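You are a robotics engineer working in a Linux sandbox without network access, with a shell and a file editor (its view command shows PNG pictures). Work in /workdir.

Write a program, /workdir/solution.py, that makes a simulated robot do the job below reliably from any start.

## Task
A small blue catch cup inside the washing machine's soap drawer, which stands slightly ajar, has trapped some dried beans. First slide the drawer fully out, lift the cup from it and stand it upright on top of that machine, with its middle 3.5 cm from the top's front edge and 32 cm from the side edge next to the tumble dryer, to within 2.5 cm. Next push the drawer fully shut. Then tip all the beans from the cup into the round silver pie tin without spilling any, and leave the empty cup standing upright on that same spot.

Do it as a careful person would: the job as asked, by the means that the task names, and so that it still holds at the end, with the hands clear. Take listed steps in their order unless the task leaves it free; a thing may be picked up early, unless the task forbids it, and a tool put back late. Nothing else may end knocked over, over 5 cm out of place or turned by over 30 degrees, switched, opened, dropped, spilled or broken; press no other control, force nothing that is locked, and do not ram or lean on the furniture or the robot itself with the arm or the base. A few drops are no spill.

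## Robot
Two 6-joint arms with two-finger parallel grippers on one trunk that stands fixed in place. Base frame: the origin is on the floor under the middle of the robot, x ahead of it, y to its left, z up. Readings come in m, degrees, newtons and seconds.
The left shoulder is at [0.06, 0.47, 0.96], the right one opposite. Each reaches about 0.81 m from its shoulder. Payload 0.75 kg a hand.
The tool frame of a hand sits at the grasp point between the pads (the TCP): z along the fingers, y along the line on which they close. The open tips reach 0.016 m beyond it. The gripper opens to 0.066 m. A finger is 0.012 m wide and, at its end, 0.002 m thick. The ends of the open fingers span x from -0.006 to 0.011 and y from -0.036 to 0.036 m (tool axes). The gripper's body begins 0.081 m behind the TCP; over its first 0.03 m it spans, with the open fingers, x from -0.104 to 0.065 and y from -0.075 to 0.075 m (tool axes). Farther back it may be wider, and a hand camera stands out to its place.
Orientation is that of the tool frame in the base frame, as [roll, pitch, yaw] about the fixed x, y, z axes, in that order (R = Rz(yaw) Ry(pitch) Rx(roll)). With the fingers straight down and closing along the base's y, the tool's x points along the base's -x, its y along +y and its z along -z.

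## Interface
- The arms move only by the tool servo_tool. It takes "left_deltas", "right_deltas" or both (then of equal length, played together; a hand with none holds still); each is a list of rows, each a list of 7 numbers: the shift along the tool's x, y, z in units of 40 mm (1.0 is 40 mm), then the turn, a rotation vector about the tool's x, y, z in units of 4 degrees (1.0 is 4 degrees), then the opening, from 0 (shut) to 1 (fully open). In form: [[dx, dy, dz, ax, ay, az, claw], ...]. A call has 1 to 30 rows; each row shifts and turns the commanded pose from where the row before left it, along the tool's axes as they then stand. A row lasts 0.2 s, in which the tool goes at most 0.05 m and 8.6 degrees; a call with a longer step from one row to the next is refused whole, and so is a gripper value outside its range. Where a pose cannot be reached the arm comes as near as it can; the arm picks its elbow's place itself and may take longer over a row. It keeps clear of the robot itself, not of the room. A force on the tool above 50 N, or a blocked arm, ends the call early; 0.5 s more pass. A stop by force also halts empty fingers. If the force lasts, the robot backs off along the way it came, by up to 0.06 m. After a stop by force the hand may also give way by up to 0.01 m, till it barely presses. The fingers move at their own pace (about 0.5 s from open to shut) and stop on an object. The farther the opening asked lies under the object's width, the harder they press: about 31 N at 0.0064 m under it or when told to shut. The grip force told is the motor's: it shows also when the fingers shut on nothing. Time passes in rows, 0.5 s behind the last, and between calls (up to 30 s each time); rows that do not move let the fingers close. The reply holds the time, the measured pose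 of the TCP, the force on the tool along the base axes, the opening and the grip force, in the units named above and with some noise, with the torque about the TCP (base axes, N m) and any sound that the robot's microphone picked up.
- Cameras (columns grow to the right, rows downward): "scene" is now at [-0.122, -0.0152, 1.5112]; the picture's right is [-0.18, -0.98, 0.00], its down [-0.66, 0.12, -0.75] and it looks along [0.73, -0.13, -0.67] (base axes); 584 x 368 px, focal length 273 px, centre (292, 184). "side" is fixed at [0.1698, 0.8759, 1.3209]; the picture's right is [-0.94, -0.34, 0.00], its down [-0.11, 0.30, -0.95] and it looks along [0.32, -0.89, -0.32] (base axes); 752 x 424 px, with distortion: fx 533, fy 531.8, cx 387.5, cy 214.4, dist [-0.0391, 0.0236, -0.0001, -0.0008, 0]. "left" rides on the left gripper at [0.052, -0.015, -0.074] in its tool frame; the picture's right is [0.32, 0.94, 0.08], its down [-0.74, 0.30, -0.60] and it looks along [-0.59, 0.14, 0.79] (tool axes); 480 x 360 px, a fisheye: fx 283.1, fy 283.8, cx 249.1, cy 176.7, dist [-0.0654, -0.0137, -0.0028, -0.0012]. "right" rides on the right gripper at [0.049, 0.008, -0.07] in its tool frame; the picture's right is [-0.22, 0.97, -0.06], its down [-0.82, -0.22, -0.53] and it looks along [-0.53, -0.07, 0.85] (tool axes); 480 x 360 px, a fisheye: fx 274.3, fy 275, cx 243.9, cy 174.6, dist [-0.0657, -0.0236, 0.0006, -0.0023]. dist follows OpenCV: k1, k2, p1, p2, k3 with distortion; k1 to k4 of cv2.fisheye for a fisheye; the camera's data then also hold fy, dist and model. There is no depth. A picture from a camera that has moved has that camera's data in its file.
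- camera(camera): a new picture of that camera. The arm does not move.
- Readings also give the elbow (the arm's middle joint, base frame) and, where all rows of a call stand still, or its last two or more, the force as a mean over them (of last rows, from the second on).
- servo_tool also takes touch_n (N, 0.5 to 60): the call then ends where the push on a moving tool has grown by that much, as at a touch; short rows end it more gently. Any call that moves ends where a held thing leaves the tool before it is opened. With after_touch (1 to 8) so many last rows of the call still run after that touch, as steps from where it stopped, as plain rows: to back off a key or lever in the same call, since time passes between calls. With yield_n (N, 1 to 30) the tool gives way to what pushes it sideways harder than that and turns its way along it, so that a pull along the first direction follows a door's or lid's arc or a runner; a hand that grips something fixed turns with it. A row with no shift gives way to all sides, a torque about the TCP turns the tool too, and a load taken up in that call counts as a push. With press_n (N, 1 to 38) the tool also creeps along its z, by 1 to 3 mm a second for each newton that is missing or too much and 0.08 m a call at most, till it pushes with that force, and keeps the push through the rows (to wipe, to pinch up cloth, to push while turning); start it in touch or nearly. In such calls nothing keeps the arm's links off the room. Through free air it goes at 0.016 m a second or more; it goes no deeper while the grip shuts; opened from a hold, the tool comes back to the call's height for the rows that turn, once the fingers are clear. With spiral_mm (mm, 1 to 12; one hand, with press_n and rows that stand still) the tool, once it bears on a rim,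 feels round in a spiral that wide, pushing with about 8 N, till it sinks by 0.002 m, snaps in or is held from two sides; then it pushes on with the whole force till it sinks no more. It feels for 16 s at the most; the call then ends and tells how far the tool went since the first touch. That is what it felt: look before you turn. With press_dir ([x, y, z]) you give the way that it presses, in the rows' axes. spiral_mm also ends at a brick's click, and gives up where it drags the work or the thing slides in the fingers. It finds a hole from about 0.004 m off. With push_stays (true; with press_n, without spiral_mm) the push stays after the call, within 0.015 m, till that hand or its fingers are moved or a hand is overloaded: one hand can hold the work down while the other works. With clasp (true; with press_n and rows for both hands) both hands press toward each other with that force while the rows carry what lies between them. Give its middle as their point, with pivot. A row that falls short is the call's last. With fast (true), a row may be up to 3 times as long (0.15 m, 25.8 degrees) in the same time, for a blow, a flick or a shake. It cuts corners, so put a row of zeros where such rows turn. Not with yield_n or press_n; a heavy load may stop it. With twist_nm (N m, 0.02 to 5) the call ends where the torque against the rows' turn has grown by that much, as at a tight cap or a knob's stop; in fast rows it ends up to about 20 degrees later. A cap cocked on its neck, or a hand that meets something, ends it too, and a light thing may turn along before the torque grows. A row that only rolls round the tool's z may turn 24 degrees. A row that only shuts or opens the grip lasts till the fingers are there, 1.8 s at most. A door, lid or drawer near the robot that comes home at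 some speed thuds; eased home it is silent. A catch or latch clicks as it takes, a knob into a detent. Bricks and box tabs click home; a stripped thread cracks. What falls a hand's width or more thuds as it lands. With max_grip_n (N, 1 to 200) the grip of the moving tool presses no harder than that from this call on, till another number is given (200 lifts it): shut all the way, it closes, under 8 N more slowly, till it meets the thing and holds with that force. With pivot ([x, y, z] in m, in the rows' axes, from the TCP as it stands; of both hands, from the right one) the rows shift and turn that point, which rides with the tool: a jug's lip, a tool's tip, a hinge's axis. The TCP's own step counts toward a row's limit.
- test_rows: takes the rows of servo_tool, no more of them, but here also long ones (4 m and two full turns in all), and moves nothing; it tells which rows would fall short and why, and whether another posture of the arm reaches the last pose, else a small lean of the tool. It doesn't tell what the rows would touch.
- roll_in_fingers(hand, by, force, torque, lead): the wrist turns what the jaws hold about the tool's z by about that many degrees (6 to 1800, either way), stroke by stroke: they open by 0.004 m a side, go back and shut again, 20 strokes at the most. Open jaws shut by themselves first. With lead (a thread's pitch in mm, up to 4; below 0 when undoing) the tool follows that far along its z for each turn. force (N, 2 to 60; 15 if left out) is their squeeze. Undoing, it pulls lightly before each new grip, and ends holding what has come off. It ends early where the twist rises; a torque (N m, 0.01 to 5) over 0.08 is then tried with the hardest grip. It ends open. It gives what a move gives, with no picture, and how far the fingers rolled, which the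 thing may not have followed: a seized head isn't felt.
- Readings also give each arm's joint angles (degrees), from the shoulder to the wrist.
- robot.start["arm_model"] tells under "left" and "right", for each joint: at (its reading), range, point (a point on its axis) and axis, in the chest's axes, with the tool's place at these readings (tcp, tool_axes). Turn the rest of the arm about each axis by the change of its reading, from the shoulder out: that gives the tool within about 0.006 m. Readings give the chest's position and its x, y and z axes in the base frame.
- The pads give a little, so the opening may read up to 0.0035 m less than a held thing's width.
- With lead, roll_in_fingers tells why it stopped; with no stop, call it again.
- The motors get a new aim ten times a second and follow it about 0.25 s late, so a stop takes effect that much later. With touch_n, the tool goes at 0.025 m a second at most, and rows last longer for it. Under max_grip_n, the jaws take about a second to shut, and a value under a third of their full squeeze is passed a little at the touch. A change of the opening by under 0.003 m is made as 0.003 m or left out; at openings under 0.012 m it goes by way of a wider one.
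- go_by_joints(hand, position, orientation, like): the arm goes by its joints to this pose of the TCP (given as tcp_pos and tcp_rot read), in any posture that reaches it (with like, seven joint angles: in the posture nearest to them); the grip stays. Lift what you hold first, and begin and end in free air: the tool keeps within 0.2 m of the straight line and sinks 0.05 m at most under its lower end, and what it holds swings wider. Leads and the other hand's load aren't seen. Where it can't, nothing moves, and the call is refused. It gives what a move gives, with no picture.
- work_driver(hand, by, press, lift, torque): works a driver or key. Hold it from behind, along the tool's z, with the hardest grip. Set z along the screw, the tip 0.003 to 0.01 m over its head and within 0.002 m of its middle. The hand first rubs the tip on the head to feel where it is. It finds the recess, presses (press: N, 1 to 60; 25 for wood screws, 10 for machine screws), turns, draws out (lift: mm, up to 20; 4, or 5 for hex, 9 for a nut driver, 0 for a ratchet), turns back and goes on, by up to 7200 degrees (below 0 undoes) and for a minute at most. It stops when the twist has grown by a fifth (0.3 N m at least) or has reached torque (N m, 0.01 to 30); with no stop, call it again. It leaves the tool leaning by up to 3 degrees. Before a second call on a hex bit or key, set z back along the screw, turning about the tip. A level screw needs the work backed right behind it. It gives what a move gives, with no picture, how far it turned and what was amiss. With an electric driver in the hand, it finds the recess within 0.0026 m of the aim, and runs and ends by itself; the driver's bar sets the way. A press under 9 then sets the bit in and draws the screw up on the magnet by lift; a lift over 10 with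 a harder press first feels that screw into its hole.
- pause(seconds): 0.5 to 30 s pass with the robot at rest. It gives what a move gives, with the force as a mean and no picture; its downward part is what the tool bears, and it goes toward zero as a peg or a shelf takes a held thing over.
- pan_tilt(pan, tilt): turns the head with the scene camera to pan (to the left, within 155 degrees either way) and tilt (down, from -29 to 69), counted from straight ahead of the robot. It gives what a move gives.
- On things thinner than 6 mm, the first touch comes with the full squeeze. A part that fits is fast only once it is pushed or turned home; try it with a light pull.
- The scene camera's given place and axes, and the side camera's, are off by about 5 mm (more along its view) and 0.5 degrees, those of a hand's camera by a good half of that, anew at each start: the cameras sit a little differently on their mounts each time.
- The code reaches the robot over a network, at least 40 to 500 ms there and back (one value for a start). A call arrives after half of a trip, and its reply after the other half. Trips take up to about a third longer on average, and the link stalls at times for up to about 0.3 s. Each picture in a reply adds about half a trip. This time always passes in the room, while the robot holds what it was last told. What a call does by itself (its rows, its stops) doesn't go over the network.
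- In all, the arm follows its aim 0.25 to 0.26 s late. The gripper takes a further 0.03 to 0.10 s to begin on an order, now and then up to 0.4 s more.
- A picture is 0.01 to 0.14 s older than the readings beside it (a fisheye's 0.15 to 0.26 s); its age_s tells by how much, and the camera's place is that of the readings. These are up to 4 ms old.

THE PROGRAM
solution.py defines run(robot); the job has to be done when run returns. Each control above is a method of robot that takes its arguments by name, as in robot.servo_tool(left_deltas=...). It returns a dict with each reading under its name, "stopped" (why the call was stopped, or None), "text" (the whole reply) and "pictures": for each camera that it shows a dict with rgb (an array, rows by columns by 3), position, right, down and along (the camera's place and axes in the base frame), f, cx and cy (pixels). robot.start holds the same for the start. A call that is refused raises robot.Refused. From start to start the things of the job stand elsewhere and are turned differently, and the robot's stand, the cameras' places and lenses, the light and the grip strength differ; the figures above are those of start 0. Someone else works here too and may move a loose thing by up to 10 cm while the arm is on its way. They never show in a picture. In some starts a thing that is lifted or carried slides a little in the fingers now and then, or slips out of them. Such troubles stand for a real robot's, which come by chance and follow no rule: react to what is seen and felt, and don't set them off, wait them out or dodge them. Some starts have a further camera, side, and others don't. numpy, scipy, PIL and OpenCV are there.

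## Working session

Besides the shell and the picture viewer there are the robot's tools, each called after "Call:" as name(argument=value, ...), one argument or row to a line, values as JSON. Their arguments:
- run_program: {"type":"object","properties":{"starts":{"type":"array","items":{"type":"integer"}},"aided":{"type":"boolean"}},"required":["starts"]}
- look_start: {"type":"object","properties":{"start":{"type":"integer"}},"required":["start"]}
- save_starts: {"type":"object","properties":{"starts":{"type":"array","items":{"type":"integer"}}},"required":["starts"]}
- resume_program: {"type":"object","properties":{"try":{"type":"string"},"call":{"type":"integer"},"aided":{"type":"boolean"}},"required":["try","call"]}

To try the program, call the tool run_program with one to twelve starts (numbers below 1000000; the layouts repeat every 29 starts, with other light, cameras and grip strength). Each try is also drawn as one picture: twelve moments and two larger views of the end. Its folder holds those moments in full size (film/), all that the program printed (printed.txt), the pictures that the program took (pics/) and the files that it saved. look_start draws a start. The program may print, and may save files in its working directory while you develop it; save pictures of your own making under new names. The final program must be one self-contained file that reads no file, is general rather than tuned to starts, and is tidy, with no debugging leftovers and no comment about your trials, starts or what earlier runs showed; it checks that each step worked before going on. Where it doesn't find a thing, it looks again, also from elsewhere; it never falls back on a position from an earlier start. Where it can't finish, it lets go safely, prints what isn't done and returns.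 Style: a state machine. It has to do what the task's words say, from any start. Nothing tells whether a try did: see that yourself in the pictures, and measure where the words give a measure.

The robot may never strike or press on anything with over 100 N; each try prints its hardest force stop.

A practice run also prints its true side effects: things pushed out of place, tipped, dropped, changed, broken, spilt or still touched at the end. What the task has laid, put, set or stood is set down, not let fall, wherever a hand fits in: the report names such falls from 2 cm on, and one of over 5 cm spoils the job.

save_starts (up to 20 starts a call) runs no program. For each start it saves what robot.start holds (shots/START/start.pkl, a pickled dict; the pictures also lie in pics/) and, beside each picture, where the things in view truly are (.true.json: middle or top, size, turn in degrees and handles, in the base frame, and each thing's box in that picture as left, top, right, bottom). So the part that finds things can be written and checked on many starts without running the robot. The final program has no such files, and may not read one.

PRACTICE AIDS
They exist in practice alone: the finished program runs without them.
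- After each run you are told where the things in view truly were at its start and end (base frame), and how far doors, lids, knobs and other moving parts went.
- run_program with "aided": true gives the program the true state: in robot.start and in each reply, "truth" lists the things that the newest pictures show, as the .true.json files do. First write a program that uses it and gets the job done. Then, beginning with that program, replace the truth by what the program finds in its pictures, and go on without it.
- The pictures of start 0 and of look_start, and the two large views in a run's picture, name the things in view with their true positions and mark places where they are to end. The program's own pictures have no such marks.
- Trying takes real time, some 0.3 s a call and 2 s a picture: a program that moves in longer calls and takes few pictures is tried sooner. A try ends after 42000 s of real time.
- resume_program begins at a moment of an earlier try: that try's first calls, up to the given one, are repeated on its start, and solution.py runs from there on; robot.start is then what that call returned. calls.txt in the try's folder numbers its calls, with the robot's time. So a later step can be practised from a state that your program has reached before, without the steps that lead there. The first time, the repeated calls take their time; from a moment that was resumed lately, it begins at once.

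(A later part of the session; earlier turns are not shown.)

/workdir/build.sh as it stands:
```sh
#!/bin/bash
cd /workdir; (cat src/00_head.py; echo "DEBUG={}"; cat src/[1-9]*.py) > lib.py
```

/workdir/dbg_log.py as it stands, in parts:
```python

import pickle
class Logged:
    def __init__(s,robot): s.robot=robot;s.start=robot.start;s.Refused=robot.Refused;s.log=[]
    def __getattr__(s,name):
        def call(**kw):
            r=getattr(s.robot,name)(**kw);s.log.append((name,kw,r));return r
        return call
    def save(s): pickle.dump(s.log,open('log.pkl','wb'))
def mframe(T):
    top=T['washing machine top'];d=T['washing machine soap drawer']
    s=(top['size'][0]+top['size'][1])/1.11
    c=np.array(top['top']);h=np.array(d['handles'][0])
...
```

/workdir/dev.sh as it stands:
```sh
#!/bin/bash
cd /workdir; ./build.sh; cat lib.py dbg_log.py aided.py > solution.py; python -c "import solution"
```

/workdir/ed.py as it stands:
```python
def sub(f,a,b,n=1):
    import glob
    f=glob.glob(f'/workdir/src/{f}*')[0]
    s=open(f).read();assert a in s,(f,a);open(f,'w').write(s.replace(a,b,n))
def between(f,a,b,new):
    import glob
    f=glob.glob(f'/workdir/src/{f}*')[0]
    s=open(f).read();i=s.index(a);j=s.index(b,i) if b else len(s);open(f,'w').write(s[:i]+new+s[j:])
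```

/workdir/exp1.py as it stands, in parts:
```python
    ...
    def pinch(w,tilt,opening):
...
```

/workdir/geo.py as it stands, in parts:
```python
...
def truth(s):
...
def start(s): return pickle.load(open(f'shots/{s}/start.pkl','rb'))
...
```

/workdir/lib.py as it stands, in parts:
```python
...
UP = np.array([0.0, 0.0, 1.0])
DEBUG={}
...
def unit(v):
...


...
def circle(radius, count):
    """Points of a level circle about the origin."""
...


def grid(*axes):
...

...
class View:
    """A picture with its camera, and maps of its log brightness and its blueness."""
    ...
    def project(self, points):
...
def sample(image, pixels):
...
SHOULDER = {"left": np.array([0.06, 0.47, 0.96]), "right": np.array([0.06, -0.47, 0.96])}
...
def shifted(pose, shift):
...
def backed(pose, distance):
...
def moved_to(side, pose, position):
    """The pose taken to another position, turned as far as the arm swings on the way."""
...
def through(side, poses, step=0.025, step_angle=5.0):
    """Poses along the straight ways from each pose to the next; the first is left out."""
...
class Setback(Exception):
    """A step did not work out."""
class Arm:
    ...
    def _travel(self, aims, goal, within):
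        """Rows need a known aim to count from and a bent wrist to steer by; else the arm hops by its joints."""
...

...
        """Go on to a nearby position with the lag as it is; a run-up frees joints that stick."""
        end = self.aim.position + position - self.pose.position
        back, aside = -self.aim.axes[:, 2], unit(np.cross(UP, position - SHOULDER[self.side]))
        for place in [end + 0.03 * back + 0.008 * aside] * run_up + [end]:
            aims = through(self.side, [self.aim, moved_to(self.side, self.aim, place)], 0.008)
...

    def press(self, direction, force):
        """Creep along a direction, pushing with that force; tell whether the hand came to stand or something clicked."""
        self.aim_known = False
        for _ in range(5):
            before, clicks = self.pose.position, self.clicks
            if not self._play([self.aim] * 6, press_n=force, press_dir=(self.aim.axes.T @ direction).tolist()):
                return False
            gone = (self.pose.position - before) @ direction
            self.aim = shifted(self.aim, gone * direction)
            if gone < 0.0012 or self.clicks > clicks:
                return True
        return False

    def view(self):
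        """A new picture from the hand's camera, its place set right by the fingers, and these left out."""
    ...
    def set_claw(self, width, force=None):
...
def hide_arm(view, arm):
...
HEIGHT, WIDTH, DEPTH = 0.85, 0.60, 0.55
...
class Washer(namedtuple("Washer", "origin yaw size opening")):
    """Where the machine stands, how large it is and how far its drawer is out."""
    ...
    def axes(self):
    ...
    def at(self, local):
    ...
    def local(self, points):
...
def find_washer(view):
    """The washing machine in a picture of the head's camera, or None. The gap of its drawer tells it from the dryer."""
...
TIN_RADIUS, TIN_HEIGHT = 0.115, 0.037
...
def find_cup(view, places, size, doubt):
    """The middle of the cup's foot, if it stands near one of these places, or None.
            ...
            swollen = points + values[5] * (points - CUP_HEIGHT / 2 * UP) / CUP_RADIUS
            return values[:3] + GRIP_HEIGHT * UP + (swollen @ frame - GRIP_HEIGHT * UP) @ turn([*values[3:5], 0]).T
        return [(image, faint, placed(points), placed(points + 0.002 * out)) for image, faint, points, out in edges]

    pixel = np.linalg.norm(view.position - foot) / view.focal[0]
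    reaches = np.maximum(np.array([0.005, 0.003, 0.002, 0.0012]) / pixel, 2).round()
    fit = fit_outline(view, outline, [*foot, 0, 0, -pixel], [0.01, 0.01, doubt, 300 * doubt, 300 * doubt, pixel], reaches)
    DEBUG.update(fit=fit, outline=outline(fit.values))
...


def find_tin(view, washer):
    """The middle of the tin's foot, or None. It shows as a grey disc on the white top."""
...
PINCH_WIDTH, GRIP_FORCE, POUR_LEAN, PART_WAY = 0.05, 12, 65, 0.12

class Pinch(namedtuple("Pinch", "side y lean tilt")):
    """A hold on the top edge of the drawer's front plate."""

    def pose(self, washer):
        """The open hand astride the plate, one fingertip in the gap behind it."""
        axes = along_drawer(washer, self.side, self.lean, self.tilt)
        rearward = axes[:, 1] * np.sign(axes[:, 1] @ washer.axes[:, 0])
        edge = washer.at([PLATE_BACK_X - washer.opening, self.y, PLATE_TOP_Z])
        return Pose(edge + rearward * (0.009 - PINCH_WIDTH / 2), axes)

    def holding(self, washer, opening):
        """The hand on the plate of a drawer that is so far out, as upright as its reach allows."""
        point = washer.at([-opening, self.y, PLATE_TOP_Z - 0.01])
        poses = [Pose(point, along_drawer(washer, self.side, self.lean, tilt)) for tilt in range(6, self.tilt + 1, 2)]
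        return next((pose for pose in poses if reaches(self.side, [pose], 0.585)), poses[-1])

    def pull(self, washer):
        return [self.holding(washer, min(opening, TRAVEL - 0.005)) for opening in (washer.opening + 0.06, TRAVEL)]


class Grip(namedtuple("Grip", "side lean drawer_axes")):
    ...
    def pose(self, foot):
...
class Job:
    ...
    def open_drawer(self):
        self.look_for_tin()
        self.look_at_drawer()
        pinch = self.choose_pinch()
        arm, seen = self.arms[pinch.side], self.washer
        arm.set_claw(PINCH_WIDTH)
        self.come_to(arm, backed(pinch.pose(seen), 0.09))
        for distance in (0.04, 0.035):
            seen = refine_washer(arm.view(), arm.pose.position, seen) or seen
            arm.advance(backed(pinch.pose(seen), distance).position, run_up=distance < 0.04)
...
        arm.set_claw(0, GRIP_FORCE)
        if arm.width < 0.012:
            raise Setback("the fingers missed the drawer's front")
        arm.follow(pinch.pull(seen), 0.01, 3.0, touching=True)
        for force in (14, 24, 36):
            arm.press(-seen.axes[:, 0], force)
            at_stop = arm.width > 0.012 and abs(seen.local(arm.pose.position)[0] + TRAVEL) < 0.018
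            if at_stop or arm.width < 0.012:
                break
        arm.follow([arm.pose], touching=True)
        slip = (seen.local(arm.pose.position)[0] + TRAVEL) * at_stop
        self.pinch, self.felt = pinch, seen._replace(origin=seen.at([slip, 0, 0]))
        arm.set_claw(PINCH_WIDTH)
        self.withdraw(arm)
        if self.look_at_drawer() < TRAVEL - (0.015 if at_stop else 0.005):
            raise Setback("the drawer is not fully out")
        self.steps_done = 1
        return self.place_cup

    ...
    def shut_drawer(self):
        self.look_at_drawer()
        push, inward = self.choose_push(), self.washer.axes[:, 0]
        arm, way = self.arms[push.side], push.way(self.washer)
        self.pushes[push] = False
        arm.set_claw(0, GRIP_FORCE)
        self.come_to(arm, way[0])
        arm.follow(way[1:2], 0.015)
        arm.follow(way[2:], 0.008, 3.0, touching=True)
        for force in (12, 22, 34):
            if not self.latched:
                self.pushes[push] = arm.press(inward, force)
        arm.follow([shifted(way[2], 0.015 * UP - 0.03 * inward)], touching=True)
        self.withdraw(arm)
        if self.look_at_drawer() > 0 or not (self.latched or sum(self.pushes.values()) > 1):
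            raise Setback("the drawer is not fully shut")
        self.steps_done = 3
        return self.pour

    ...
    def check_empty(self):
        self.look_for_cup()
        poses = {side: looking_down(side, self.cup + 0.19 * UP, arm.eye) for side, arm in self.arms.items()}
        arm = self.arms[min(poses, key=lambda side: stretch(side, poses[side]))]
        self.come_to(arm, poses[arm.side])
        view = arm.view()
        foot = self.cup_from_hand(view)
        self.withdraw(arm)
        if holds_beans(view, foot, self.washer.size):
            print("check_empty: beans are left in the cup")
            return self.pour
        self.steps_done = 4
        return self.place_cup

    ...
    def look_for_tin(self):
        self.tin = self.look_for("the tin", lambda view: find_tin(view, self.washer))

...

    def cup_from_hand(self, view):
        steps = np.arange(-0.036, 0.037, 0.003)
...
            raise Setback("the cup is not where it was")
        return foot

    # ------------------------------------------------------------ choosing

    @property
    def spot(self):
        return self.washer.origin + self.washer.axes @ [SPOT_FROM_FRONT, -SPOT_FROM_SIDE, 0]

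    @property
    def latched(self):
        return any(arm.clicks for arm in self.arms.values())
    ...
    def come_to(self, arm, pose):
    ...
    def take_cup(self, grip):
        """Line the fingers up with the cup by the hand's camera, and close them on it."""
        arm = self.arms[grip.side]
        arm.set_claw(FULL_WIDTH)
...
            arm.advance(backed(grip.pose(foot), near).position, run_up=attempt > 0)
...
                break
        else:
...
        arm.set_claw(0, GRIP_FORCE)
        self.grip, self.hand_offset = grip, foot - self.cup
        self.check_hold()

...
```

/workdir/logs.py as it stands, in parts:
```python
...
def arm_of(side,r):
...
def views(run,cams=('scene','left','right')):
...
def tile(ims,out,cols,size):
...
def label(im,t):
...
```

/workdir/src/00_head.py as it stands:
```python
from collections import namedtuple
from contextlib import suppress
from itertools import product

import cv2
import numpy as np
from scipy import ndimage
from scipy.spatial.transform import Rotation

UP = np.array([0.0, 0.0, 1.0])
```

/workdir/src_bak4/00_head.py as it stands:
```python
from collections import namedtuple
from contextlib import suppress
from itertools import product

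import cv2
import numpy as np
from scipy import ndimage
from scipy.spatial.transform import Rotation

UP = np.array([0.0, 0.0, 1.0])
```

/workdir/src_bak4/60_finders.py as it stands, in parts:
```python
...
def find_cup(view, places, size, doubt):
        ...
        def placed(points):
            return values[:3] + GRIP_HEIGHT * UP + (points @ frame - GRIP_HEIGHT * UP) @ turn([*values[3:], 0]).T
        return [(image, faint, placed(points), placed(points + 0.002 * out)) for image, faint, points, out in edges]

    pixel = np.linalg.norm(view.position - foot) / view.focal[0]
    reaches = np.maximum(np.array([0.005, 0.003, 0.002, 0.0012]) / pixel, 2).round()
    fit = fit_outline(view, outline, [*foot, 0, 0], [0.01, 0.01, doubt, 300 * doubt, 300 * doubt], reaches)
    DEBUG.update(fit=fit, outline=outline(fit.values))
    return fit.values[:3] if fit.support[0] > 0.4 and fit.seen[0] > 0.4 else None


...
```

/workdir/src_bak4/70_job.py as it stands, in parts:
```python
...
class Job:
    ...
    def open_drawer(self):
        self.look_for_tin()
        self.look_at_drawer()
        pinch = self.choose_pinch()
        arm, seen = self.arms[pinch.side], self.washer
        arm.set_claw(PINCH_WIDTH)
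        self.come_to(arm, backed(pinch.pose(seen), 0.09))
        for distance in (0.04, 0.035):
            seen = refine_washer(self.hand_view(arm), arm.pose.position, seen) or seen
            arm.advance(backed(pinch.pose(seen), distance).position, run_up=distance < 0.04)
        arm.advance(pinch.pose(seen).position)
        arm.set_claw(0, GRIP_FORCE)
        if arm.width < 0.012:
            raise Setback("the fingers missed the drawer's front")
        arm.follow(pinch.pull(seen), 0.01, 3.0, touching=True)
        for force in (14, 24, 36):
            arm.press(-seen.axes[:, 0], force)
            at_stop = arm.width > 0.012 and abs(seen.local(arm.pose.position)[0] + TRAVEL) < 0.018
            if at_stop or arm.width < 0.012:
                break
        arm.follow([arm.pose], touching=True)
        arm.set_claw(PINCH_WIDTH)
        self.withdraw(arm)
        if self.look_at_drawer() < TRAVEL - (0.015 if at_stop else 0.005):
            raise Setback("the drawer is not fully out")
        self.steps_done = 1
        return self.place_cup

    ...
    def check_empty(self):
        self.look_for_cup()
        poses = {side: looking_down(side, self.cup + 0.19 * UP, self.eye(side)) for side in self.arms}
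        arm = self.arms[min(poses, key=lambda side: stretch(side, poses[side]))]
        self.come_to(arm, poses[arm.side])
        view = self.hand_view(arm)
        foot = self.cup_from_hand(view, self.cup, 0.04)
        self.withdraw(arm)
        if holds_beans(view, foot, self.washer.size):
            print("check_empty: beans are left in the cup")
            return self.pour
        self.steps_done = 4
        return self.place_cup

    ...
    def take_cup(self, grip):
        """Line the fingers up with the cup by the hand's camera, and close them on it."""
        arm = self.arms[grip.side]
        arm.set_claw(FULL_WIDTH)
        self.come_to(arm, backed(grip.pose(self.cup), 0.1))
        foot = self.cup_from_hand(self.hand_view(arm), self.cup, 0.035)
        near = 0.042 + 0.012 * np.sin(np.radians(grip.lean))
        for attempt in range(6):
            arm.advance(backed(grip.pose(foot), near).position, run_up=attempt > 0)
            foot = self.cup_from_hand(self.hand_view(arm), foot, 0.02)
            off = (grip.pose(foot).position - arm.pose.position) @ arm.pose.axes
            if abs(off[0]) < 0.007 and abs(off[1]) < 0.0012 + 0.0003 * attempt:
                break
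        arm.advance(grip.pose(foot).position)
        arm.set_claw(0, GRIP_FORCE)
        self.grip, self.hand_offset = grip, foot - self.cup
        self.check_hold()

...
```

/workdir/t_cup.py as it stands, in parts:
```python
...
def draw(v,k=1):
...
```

View /workdir/v/a.png

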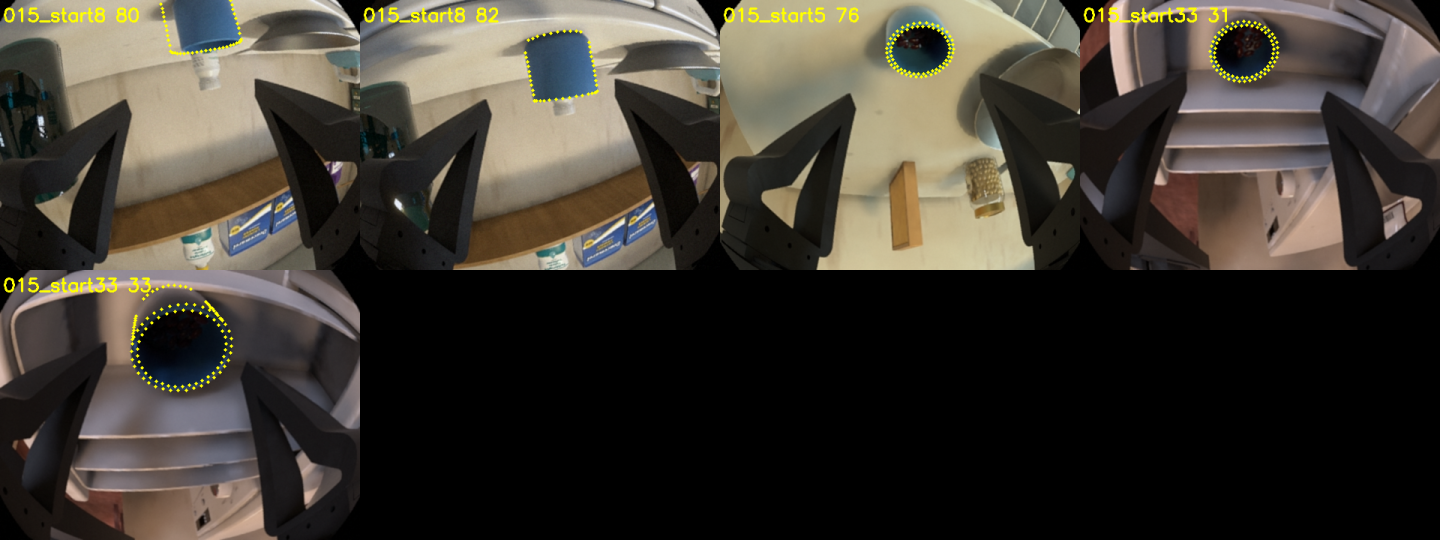

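```bash
cd /workdir && python - <<'E'
from ed import *
sub('60',"    return fit.values[:3] if fit.support[0] > 0.4 and fit.seen[0] > 0.4 else None","    return fit.values[:3] if np.sum(fit.support * fit.seen) > 0.8 else None")
between('30','    def advance(','    def press(','''    def advance(self, position, run_up=False, within=0.04):
        """Go on to a nearby position with the lag as it is; a run-up frees joints that stick."""
        end = self.aim.position + position - self.pose.position
        back, aside = -self.aim.axes[:, 2], unit(np.cross(UP, position - SHOULDER[self.side]))
        for place in [end + 0.03 * back + 0.008 * aside] * run_up + [end]:
            aims = through(self.side, [self.aim, moved_to(self.side, self.aim, place)], 0.008)
            self._travel(aims, place - end + position, within)

''')
sub('70',"        arm.advance(pinch.pose(seen).position)\n","        arm.advance(pinch.pose(seen).position, within=0.018)\n")
between('70','        self.come_to(arm, backed(grip.pose(self.cup), 0.1))','        arm.set_claw(0, GRIP_FORCE)\n        self.grip, self.hand','''        slope = np.sin(np.radians(grip.lean))
        lookout, near = backed(grip.pose(self.cup), 0.1), 0.042 + 0.012 * slope
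        self.come_to(arm, shifted(lookout, (0.012 + 0.018 * slope) * lookout.axes[:, 0]))
        foot = self.cup_from_hand(arm.view())
        for attempt in range(7):
            arm.advance(backed(grip.pose(foot), near).position, run_up=attempt > 0)
            foot = self.cup_from_hand(arm.view())
            off = (grip.pose(foot).position - arm.pose.position) @ arm.pose.axes - [0.002, 0, near]
            if np.all(np.abs(off) < [0.007, 0.0015 + 0.0004 * attempt, 0.012]):
                break
        else:
            raise Setback("the fingers did not line up with the cup")
        arm.advance(grip.pose(foot).position, within=0.018)
''')
between('70','    def cup_from_hand(','    # ------------------------------------------------------------ choosing','''    def cup_from_hand(self, view):
        steps = np.arange(-0.036, 0.037, 0.003)
        foot = find_cup(view, self.cup + grid(steps, steps, np.linspace(-0.018, 0.018, 7)), self.washer.size, 0.01)
        if foot is None or np.linalg.norm(foot - self.cup) > 0.04:
            raise Setback("the cup is not where it was")
        return foot

''')
sub('70',"self.cup_from_hand(view, self.cup, 0.04)","self.cup_from_hand(view)")
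E
./dev.sh; cat > t_tin.py <<'E'
from logs import *
from t_cup import draw
import sys,geo,time
def tin_views(runs):
  for run in runs:
    N=pickle.load(open(f'runs/{run}/notes.pkl','rb'));I={m[0]:m for m in N if m[1]=='look_for_tin'};seen=set()
    for v in views(run,('scene',)):
        if v.i not in I:continue
        key=tuple(np.r_[[a.pose.position for a in v.arms.values()]].ravel().round(1))+(round(v.T['washing machine soap drawer']['now'],1),)
        if key in seen and min(a.width for a in v.arms.values() if a.width>.01 )>.049 and max(a.pose.position[0] for a in v.arms.values())<.35:continue
        seen.add(key);v.w=Washer(*I[v.i][5]);o,R,k=geo.mframe(v.T);v.tt=R.T@(foot(v,'pie tin')-o)/k;v.busy=max(a.pose.position[0] for a in v.arms.values())>.35
        yield v
if __name__=='__main__':
  ims=[];last=None
  for v in tin_views(sys.argv[1:]):
    DEBUG.clear();t=find_tin(v,v.w)
    if v.run!=last:print('\n'+v.run,end=' ');last=v.run
    print(f"{v.i}{'*'*int(v.busy)}:{DEBUG['score']:.2f}/{DEBUG['second']:.2f}"+('' if t is None else '(%.0f,%.0f)'%tuple((v.w.local(t)-v.tt)[:2]*1000)),end=' ')
    c=(v.project(foot(v,'pie tin'))*4).astype(int);ims.append((1 if t is None else np.linalg.norm((v.w.local(t)-v.tt)[:2]),label(draw(v,4)[max(c[1]-170,0):c[1]+130,max(c[0]-200,0):c[0]+200],v.run[3:]+' '+str(v.i))))
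  ims.sort(key=lambda x:-x[0]);tile([i[1] for i in ims[:12]],'v/a.png',4,(360,270))
E
python t_tin.py 015_start{33,27,5,8,28,6} 014_start{4,15,26} 013_start{2,27}
```

```text
015_start33 5:0.15/0.14(3,1) 27:0.15/0.14(3,2) 125*:0.16/0.12(11,5) 
015_start27 5:0.17/0.13(-6,10) 27:0.17/0.11(-6,10) 141*:0.17/0.14(-14,-14) 143*:0.17/0.13(-8,10) 145*:0.17/0.14(-14,-15) 179*:0.17/0.14(-14,-16) 181*:0.17/0.14(-8,9) 183*:0.17/0.14(-11,-9) 
015_start5 5:0.16/0.15(5,7) 27:0.16/0.14(5,7) 156*:0.15/0.15(-14,49) 158*:0.13/0.13(-34,27) 160*:0.13/0.13(194,30) 197*:0.15/0.14(-14,49) 199*:0.13/0.13(-14,26) 201*:0.14/0.13(-28,33) 
015_start8 5:0.16/0.15(3,1) 27:0.16/0.14(4,5) 
015_start28 5:0.16/0.15(-4,2) 27:0.16/0.15(-4,3) 91*:0.17/0.12(-5,0) 
015_start6 5:0.17/0.14(-2,4) 27:0.17/0.13(-3,4) 
014_start4 5:0.15/0.14(-5,-1) 27:0.15/0.13(-5,-1) 130*:0.16/0.14(-6,0) 
014_start15 5:0.18/0.13(-7,-2) 27:0.18/0.13(-7,-2) 130*:0.19/0.14(-9,-2) 
014_start26 5:0.19/0.12(-4,0) 27:0.19/0.11(-5,-0) 90*:0.20/0.14(-13,-6) 
013_start2 5:0.17/0.13(6,2) 27:0.17/0.12(6,2) 127*:0.17/0.13(-5,-8) 
013_start27 5:0.17/0.13(-5,11) 27:0.17/0.12(-5,11) 114:0.17/0.11(-5,11) 132*:0.18/0.13(-8,9) 
```

View /workdir/v/a.png

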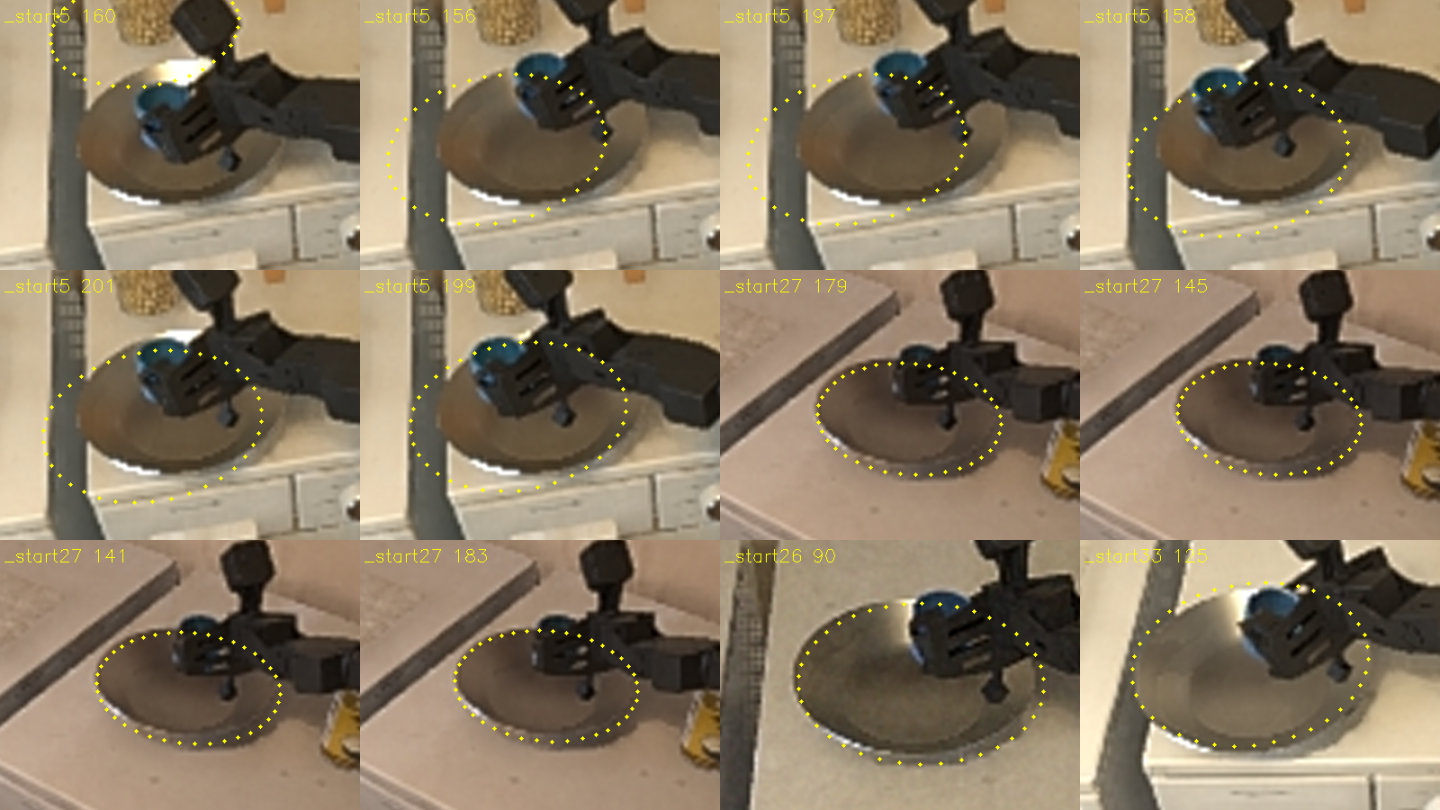

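```bash
cd /workdir && python - <<'E'
from ed import *
between('60','def find_tin','def holds_beans','''def find_tin(view, washer):
    """The middle of the tin's foot, or None. Its rim shows as a sharp edge all round, mostly darker within."""
    places = washer.at(grid(np.arange(0, DEPTH - 0.05, 0.003), np.arange(-WIDTH + 0.03, 0.1, 0.003), [0]))
    ring = circle(washer.size * TIN_RADIUS, 48) + washer.size * TIN_HEIGHT * UP
    pixels = view.project(places[:, None] + ring)
    along = unit(np.roll(pixels, -1, 1) - np.roll(pixels, 1, 1))
    slope = np.stack([sample(image, pixels) for image in np.gradient(view.light)[::-1]], -1)
    outward = slope[..., 1] * along[..., 0] - slope[..., 0] * along[..., 1]
    square = np.abs(outward) / (np.linalg.norm(slope, axis=-1) + 1e-4)
    match = np.clip(np.maximum(outward, -0.7 * outward) / 0.05, 0, np.where(outward > 0, 1, 0.7)) * square ** 12
    seen = sample(view.usable, pixels)
    scores = np.sum(match * seen, 1) / np.maximum(seen.sum(1), 30)
    best = np.argmax(scores)
    near = np.linalg.norm(places - places[best], axis=1) < 0.02
    DEBUG.update(score=scores[best], second=scores[~near].max())
    found = np.average(places[near], 0, np.maximum(scores[near] - 0.85 * scores[best], 0) + 1e-9)
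    DEBUG.update(outline=[(0, 0, found + ring)])
    return found if scores[best] > 0.2 else None


''')
E
./build.sh; time python t_tin.py 015_start{33,27,5,8,28,6} 014_start{4,15,26} 013_start{2,27}
```

```text
015_start33 5:0.59/0.43(5,2) 27:0.58/0.45(5,2) 125*:0.64/0.54(7,1) 
015_start27 5:0.61/0.49(-3,-4) 27:0.61/0.49(-2,-3) 141*:0.69/0.51(2,-5) 143*:0.76/0.50(2,-4) 145*:0.70/0.50(2,-5) 179*:0.69/0.50(2,-5) 181*:0.77/0.48(1,-4) 183*:0.69/0.49(2,-5) 
015_start5 5:0.69/0.42(6,-1) 27:0.69/0.41(6,-1) 156*:0.63/0.44(6,-5) 158*:0.43/0.36(5,-4) 160*:0.42/0.38(0,-8) 197*:0.63/0.43(6,-5) 199*:0.43/0.36(5,-5) 201*:0.52/0.39(4,-7) 
015_start8 5:0.60/0.41(5,-1) 27:0.59/0.42(5,-0) 
015_start28 5:0.57/0.40(-2,-2) 27:0.57/0.41(-1,-2) 91*:0.65/0.49(2,-5) 
015_start6 5:0.71/0.49(1,2) 27:0.72/0.49(1,3) 
014_start4 5:0.57/0.43(-0,1) 27:0.58/0.41(-1,1) 130*:0.59/0.53(1,-3) 
014_start15 5:0.70/0.53(-5,-2) 27:0.71/0.54(-5,-2) 130*:0.70/0.69(-2,3) 
014_start26 5:0.85/0.50(-1,2) 27:0.85/0.47(-1,1) 90*:0.92/0.50(-0,0) 
013_start2 5:0.70/0.47(6,-5) 27:0.70/0.48(6,-5) 127*:0.62/0.60(-13,-16) 
013_start27 5:0.63/0.48(-1,-2) 27:0.62/0.48(-1,-2) 114:0.62/0.48(-1,-2) 132*:0.68/0.49(2,-5) 
real	0m21.351s
user	0m19.327s
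sys	0m1.686s
```

View /workdir/v/a.png

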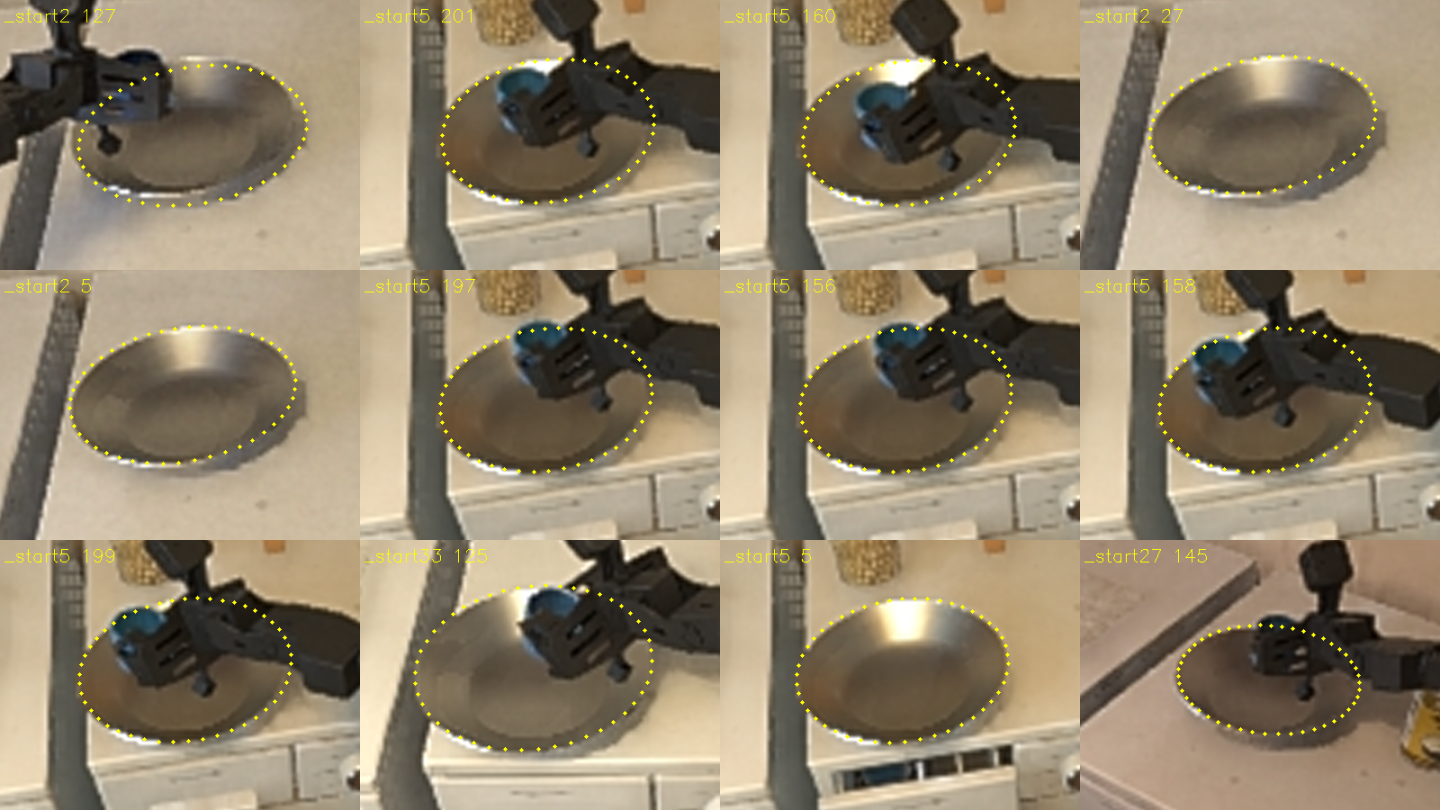

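```bash
cd /workdir && python - <<'E'
from ed import *
sub('60','def find_tin(view, washer):','def find_tin(view, washer, last_seen=None):')
sub('60','''    best = np.argmax(scores)
    near = np''','''    if last_seen is not None:
        scores += 0.06 * (np.linalg.norm(places - last_seen, axis=1) < 0.012)
    best = np.argmax(scores)
    near = np''')
sub('60',"scores[best] > 0.2 ","scores[best] > 0.35 ")
sub('70',"find_tin(view, self.washer))","find_tin(view, self.washer, self.tin))")
sub('70',"for force in (14, 24, 36):","for force in FORCES:")
sub('70',"for force in (12, 22, 34):","for force in FORCES:")
sub('70',"\n\n\nclass Pinch","\n# The drawer is pulled and pushed against its stops gently first, and harder only if that won't do.\nFORCES = (12, 22, 34)\n\n\nclass Pinch")
E
./dev.sh; python - <<'E'
from logs import *
import geo
o_=[]
for s in range(40):
    st=geo.start(s);v=View(st['pictures']['scene'])
    for c in SHOULDER:hide_arm(v,arm_of(c,st))
    w=find_washer(v);T=geo.truth(s);o,R,k=geo.mframe(T)
    if w is None:o_.append(f'{s}:now');continue
    t=find_tin(v,w);tt=(np.array(T['pie tin']['centre'])-o)@R/k
    o_.append('%s %.2f'%('None' if t is None else round(1000*np.linalg.norm((w.local(t)-tt)[:2])),DEBUG['score']))
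print(o_)
E
```

```text
['5 0.62', '2 0.55', '7 0.65', '6 0.69', '6 0.60', '8 0.67', '4 0.56', '8 0.39', '5 0.75', '4 0.78', '7 0.81', '2 0.70', '3 0.74', '2 0.47', '4 0.68', '5 0.69', '80 0.41', '147 0.38', '5 0.76', '3 0.63', '10 0.41', '4 0.89', '2 0.63', '5 0.81', '6 0.79', '8 0.44', '2 0.77', 'None 0.32', '5 0.58', '3 0.51', '3 0.62', '7 0.61', '3 0.71', '5 0.65', '1 0.58', '5 0.69', '8 0.80', '6 0.75', '5 0.48', '4 0.72']
```

Call:
run_program(
  starts=[6,8,3,9,13,20],
  aided=true,
)

```text
start 6: the program ran to its end; ended at 244 s after 155 calls; force stops 0; side effects: none; picture: runs/016_start6/film.png
truly, at the start (base frame, m): washing machine soap drawer middle [0.559, 0.098, 0.759], slid to 0.0392 (shut 0.0, open 0.196); humidity cup middle [0.577, 0.143, 0.755], turned -175.0 degrees; washing machine top top [0.807, -0.062, 0.837], turned -85.0 degrees; pie tin middle [0.653, 0.099, 0.856], turned -168.0 degrees; washing machine program dial middle [0.524, -0.082, 0.766], turned to -0.0 degrees (shut 0.0, open 315.0)
truly, at the end (base frame, m): washing machine soap drawer middle [0.598, 0.101, 0.759], slid to 0.0 (shut 0.0, open 0.196); humidity cup middle [0.581, -0.109, 0.862], turned 142.0 degrees; washing machine top top [0.807, -0.062, 0.837], turned -85.0 degrees; pie tin middle [0.653, 0.099, 0.856], turned -168.0 degrees; tumble dryer program dial middle [0.449, 0.54, 0.766], turned to -0.0 degrees (shut 0.0, open 315.0)
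truly, parts that move: washing machine soap drawer slides from 0 (shut) to 196 (open) mm: 39.2 at the start, 0 to 195.8 on the way, 0 at the end; washing machine program dial turns from 0 (shut) to 315 (open) degrees: -0 at the start, -0 to -0 on the way, -0 at the end; tumble dryer program dial turns from 0 (shut) to 315 (open) degrees: -0 at the start, -0 to -0 on the way, -0 at the end; tumble dryer power button slides from 0 (shut) to 2 (open) mm: -0 at the start, -0 to -0 on the way, -0 at the end; washing machine power button slides from 0 (shut) to 2 (open) mm: -0 at the start, -0 to -0 on the way, -0 at the end; tumble dryer start button slides from 0 (shut) to 2 (open) mm: -0 at the start, -0 to -0 on the way, -0 at the end; washing machine door turns from 0 (shut) to 130 (open) degrees: 0 at the start, 0 to 0 on the way, 0 at the end; washing machine start button slides from 0 (shut) to 2 (open) mm: -0 at the start, -0 to -0 on the way, -0 at the end
The job is done.

start 8: the program ran to its end; ended at 237 s after 143 calls; force stops 0; side effects: none; picture: runs/016_start8/film.png
truly, at the start (base frame, m): washing machine soap drawer middle [0.564, -0.07, 0.763], slid to 0.04 (shut 0.0, open 0.2); humidity cup middle [0.591, -0.028, 0.76], turned 175.0 degrees; washing machine top top [0.787, -0.273, 0.844], turned -95.0 degrees; pie tin middle [0.625, -0.047, 0.862], turned 91.0 degrees; washing machine program dial middle [0.499, -0.246, 0.77], turned to -0.0 degrees (shut 0.0, open 315.0); tumble dryer start button middle [0.517, 0.134, 0.754], slid to -0.0 (shut 0.0, open 0.002)
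truly, at the end (base frame, m): washing machine soap drawer middle [0.604, -0.073, 0.763], slid to -0.0 (shut 0.0, open 0.2); humidity cup middle [0.542, -0.27, 0.869], turned 121.0 degrees; washing machine top top [0.787, -0.273, 0.844], turned -95.0 degrees; pie tin middle [0.625, -0.047, 0.862], turned 91.0 degrees; mason jar middle [0.588, -0.474, 0.921], turned -167.0 degrees
truly, parts that move: washing machine soap drawer slides from 0 (shut) to 200 (open) mm: 40 at the start, -0 to 200 on the way, -0 at the end; washing machine program dial turns from 0 (shut) to 315 (open) degrees: -0 at the start, -0 to -0 on the way, -0 at the end; tumble dryer start button slides from 0 (shut) to 2 (open) mm: -0 at the start, -0 to -0 on the way, -0 at the end; tumble dryer power button slides from 0 (shut) to 2 (open) mm: -0 at the start, -0 to -0 on the way, -0 at the end; tumble dryer program dial turns from 0 (shut) to 315 (open) degrees: -0 at the start, -0 to -0 on the way, -0 at the end; washing machine power button slides from 0 (shut) to 2 (open) mm: -0 at the start, -0 to -0 on the way, -0 at the end; washing machine door turns from 0 (shut) to 130 (open) degrees: 0 at the start, 0 to 0 on the way, 0 at the end
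The job is done.

start 3: the program ran to its end; ended at 267 s after 158 calls; force stops 0; side effects: none; picture: runs/016_start3/film.png
truly, at the start (base frame, m): washing machine soap drawer middle [0.499, 0.057, 0.757], slid to 0.0391 (shut 0.0, open 0.196); humidity cup middle [0.518, 0.102, 0.754], turned -176.0 degrees; washing machine top top [0.744, -0.107, 0.836], turned -86.0 degrees; pie tin middle [0.614, 0.079, 0.854], turned -94.0 degrees; washing machine program dial middle [0.461, -0.122, 0.764], turned to -0.0 degrees (shut 0.0, open 315.0); tumble dryer start button middle [0.423, 0.248, 0.748], slid to -0.0 (shut 0.0, open 0.002); tumble dryer power button middle [0.416, 0.35, 0.748], slid to -0.0 (shut 0.0, open 0.002)
truly, at the end (base frame, m): washing machine soap drawer middle [0.538, 0.06, 0.757], slid to -0.0 (shut 0.0, open 0.196); humidity cup middle [0.512, -0.148, 0.86], turned 140.0 degrees; washing machine top top [0.744, -0.107, 0.836], turned -86.0 degrees; pie tin middle [0.614, 0.079, 0.854], turned -94.0 degrees; tumble dryer program dial middle [0.397, 0.501, 0.764], turned to -0.0 degrees (shut 0.0, open 315.0); tumble dryer power button middle [0.416, 0.35, 0.748], slid to -0.0 (shut 0.0, open 0.002); wash room light switch middle [0.414, -0.898, 1.2], turned to 50.0 degrees (shut 0.0, open 50.0)
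truly, parts that move: washing machine soap drawer slides from 0 (shut) to 196 (open) mm: 39.1 at the start, -0 to 195.5 on the way, -0 at the end; washing machine program dial turns from 0 (shut) to 315 (open) degrees: -0 at the start, -0 to -0 on the way, -0 at the end; tumble dryer start button slides from 0 (shut) to 2 (open) mm: -0 at the start, -0 to -0 on the way, -0 at the end; tumble dryer power button slides from 0 (shut) to 2 (open) mm: -0 at the start, -0 to -0 on the way, -0 at the end; tumble dryer program dial turns from 0 (shut) to 315 (open) degrees: -0 at the start, -0 to -0 on the way, -0 at the end; wash room light switch turns from 0 (shut) to 50 (open) degrees: 50 at the start, 50 to 50 on the way, 50 at the end; washing machine power button slides from 0 (shut) to 2 (open) mm: -0 at the start, -0 to -0 on the way, -0 at the end; washing machine door turns from 0 (shut) to 130 (open) degrees: 0 at the start, 0 to 0 on the way, 0 at the end
The job is done.

start 9: the program ran to its end; ended at 244 s after 169 calls; force stops 0; side effects: none; picture: runs/016_start9/film.png
truly, at the start (base frame, m): washing machine soap drawer middle [0.5, 0.091, 0.775], slid to 0.04 (shut 0.0, open 0.2); humidity cup middle [0.519, 0.137, 0.771], turned -175.0 degrees; washing machine top top [0.753, -0.074, 0.855], turned -85.0 degrees; pie tin middle [0.668, 0.089, 0.874], turned -9.0 degrees; washing machine program dial middle [0.464, -0.093, 0.782], turned to -0.0 degrees (shut 0.0, open 315.0); tumble dryer start button middle [0.42, 0.284, 0.766], slid to -0.0 (shut 0.0, open 0.002); tumble dryer power button middle [0.411, 0.389, 0.766], slid to -0.0 (shut 0.0, open 0.002)
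truly, at the end (base frame, m): washing machine soap drawer middle [0.54, 0.094, 0.775], slid to -0.0 (shut 0.0, open 0.2); humidity cup middle [0.515, -0.117, 0.88], turned 146.0 degrees; washing machine top top [0.753, -0.074, 0.855], turned -85.0 degrees; pie tin middle [0.668, 0.089, 0.874], turned -9.0 degrees; tumble dryer program dial middle [0.389, 0.543, 0.782], turned to -0.0 degrees (shut 0.0, open 315.0); tumble dryer power button middle [0.411, 0.389, 0.766], slid to -0.0 (shut 0.0, open 0.002); wash room light switch middle [0.426, -0.888, 1.228], turned to 50.0 degrees (shut 0.0, open 50.0)
truly, parts that move: washing machine soap drawer slides from 0 (shut) to 200 (open) mm: 40 at the start, -0 to 200 on the way, -0 at the end; washing machine program dial turns from 0 (shut) to 315 (open) degrees: -0 at the start, -0 to -0 on the way, -0 at the end; tumble dryer start button slides from 0 (shut) to 2 (open) mm: -0 at the start, -0 to -0 on the way, -0 at the end; tumble dryer power button slides from 0 (shut) to 2 (open) mm: -0 at the start, -0 to -0 on the way, -0 at the end; tumble dryer program dial turns from 0 (shut) to 315 (open) degrees: -0 at the start, -0 to -0 on the way, -0 at the end; wash room light switch turns from 0 (shut) to 50 (open) degrees: 50 at the start, 50 to 50 on the way, 50 at the end; washing machine power button slides from 0 (shut) to 2 (open) mm: -0 at the start, -0 to -0 on the way, -0 at the end; washing machine door turns from 0 (shut) to 130 (open) degrees: 0 at the start, 0 to 0 on the way, 0 at the end
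The job is done.

start 13: the program ran to its end; ended at 281 s after 161 calls; force stops 0; side effects: none; picture: runs/016_start13/film.png
truly, at the start (base frame, m): washing machine soap drawer middle [0.534, 0.052, 0.771], slid to 0.04 (shut 0.0, open 0.2); humidity cup middle [0.552, 0.099, 0.767], turned -174.0 degrees; washing machine top top [0.789, -0.108, 0.851], turned -84.0 degrees; pie tin middle [0.607, 0.039, 0.87], turned 10.0 degrees; washing machine program dial middle [0.501, -0.132, 0.778], turned to -0.0 degrees (shut 0.0, open 315.0); tumble dryer start button middle [0.45, 0.244, 0.762], slid to -0.0 (shut 0.0, open 0.002)
truly, at the end (base frame, m): washing machine soap drawer middle [0.573, 0.057, 0.771], slid to -0.0 (shut 0.0, open 0.2); humidity cup middle [0.553, -0.154, 0.876], turned 140.0 degrees; washing machine top top [0.789, -0.108, 0.851], turned -84.0 degrees; pie tin middle [0.607, 0.039, 0.87], turned 10.0 degrees; tumble dryer program dial middle [0.415, 0.502, 0.778], turned to -0.0 degrees (shut 0.0, open 315.0); tumble dryer power button middle [0.439, 0.349, 0.762], slid to -0.0 (shut 0.0, open 0.002)
truly, parts that move: washing machine soap drawer slides from 0 (shut) to 200 (open) mm: 40 at the start, -0 to 200 on the way, -0 at the end; washing machine program dial turns from 0 (shut) to 315 (open) degrees: -0 at the start, -0 to -0 on the way, -0 at the end; tumble dryer start button slides from 0 (shut) to 2 (open) mm: -0 at the start, -0 to -0 on the way, -0 at the end; tumble dryer program dial turns from 0 (shut) to 315 (open) degrees: -0 at the start, -0 to -0 on the way, -0 at the end; tumble dryer power button slides from 0 (shut) to 2 (open) mm: -0 at the start, -0 to -0 on the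 way, -0 at the end; washing machine power button slides from 0 (shut) to 2 (open) mm: -0 at the start, -0 to -0 on the way, -0 at the end; washing machine door turns from 0 (shut) to 130 (open) degrees: 0 at the start, 0 to 0 on the way, 0 at the end; washing machine start button slides from 0 (shut) to 2 (open) mm: -0 at the start, -0 to -0 on the way, -0 at the end
The job is done.

start 20: the program ran to its end; ended at 271 s after 155 calls; force stops 0; side effects: none; picture: runs/016_start20/film.png
truly, at the start (base frame, m): washing machine soap drawer middle [0.536, 0.045, 0.761], slid to 0.0391 (shut 0.0, open 0.195); humidity cup middle [0.554, 0.09, 0.757], turned -175.0 degrees; washing machine top top [0.783, -0.116, 0.839], turned -85.0 degrees; pie tin middle [0.662, 0.05, 0.857], turned -2.0 degrees; washing machine program dial middle [0.5, -0.135, 0.767], turned to -0.0 degrees (shut 0.0, open 315.0); tumble dryer start button middle [0.457, 0.234, 0.752], slid to -0.0 (shut 0.0, open 0.002)
truly, at the end (base frame, m): washing machine soap drawer middle [0.574, 0.048, 0.761], slid to 0.0001 (shut 0.0, open 0.195); humidity cup middle [0.552, -0.158, 0.864], turned 136.0 degrees; washing machine top top [0.783, -0.116, 0.839], turned -85.0 degrees; pie tin middle [0.662, 0.05, 0.857], turned -2.0 degrees; tumble dryer program dial middle [0.428, 0.487, 0.767], turned to -0.0 degrees (shut 0.0, open 315.0)
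truly, parts that move: washing machine soap drawer slides from 0 (shut) to 195 (open) mm: 39.1 at the start, -0 to 195.5 on the way, 0.1 at the end; washing machine program dial turns from 0 (shut) to 315 (open) degrees: -0 at the start, -0 to -0 on the way, -0 at the end; tumble dryer start button slides from 0 (shut) to 2 (open) mm: -0 at the start, -0 to -0 on the way, -0 at the end; tumble dryer program dial turns from 0 (shut) to 315 (open) degrees: -0 at the start, -0 to -0 on the way, -0 at the end; tumble dryer power button slides from 0 (shut) to 2 (open) mm: -0 at the start, -0 to -0 on the way, -0 at the end; washing machine power button slides from 0 (shut) to 2 (open) mm: -0 at the start, -0 to -0 on the way, -0 at the end; washing machine door turns from 0 (shut) to 130 (open) degrees: 0 at the start, 0 to 0 on the way, 0 at the end; washing machine start button slides from 0 (shut) to 2 (open) mm: -0 at the start, -0 to -0 on the way, -0 at the end
The job is done.
```

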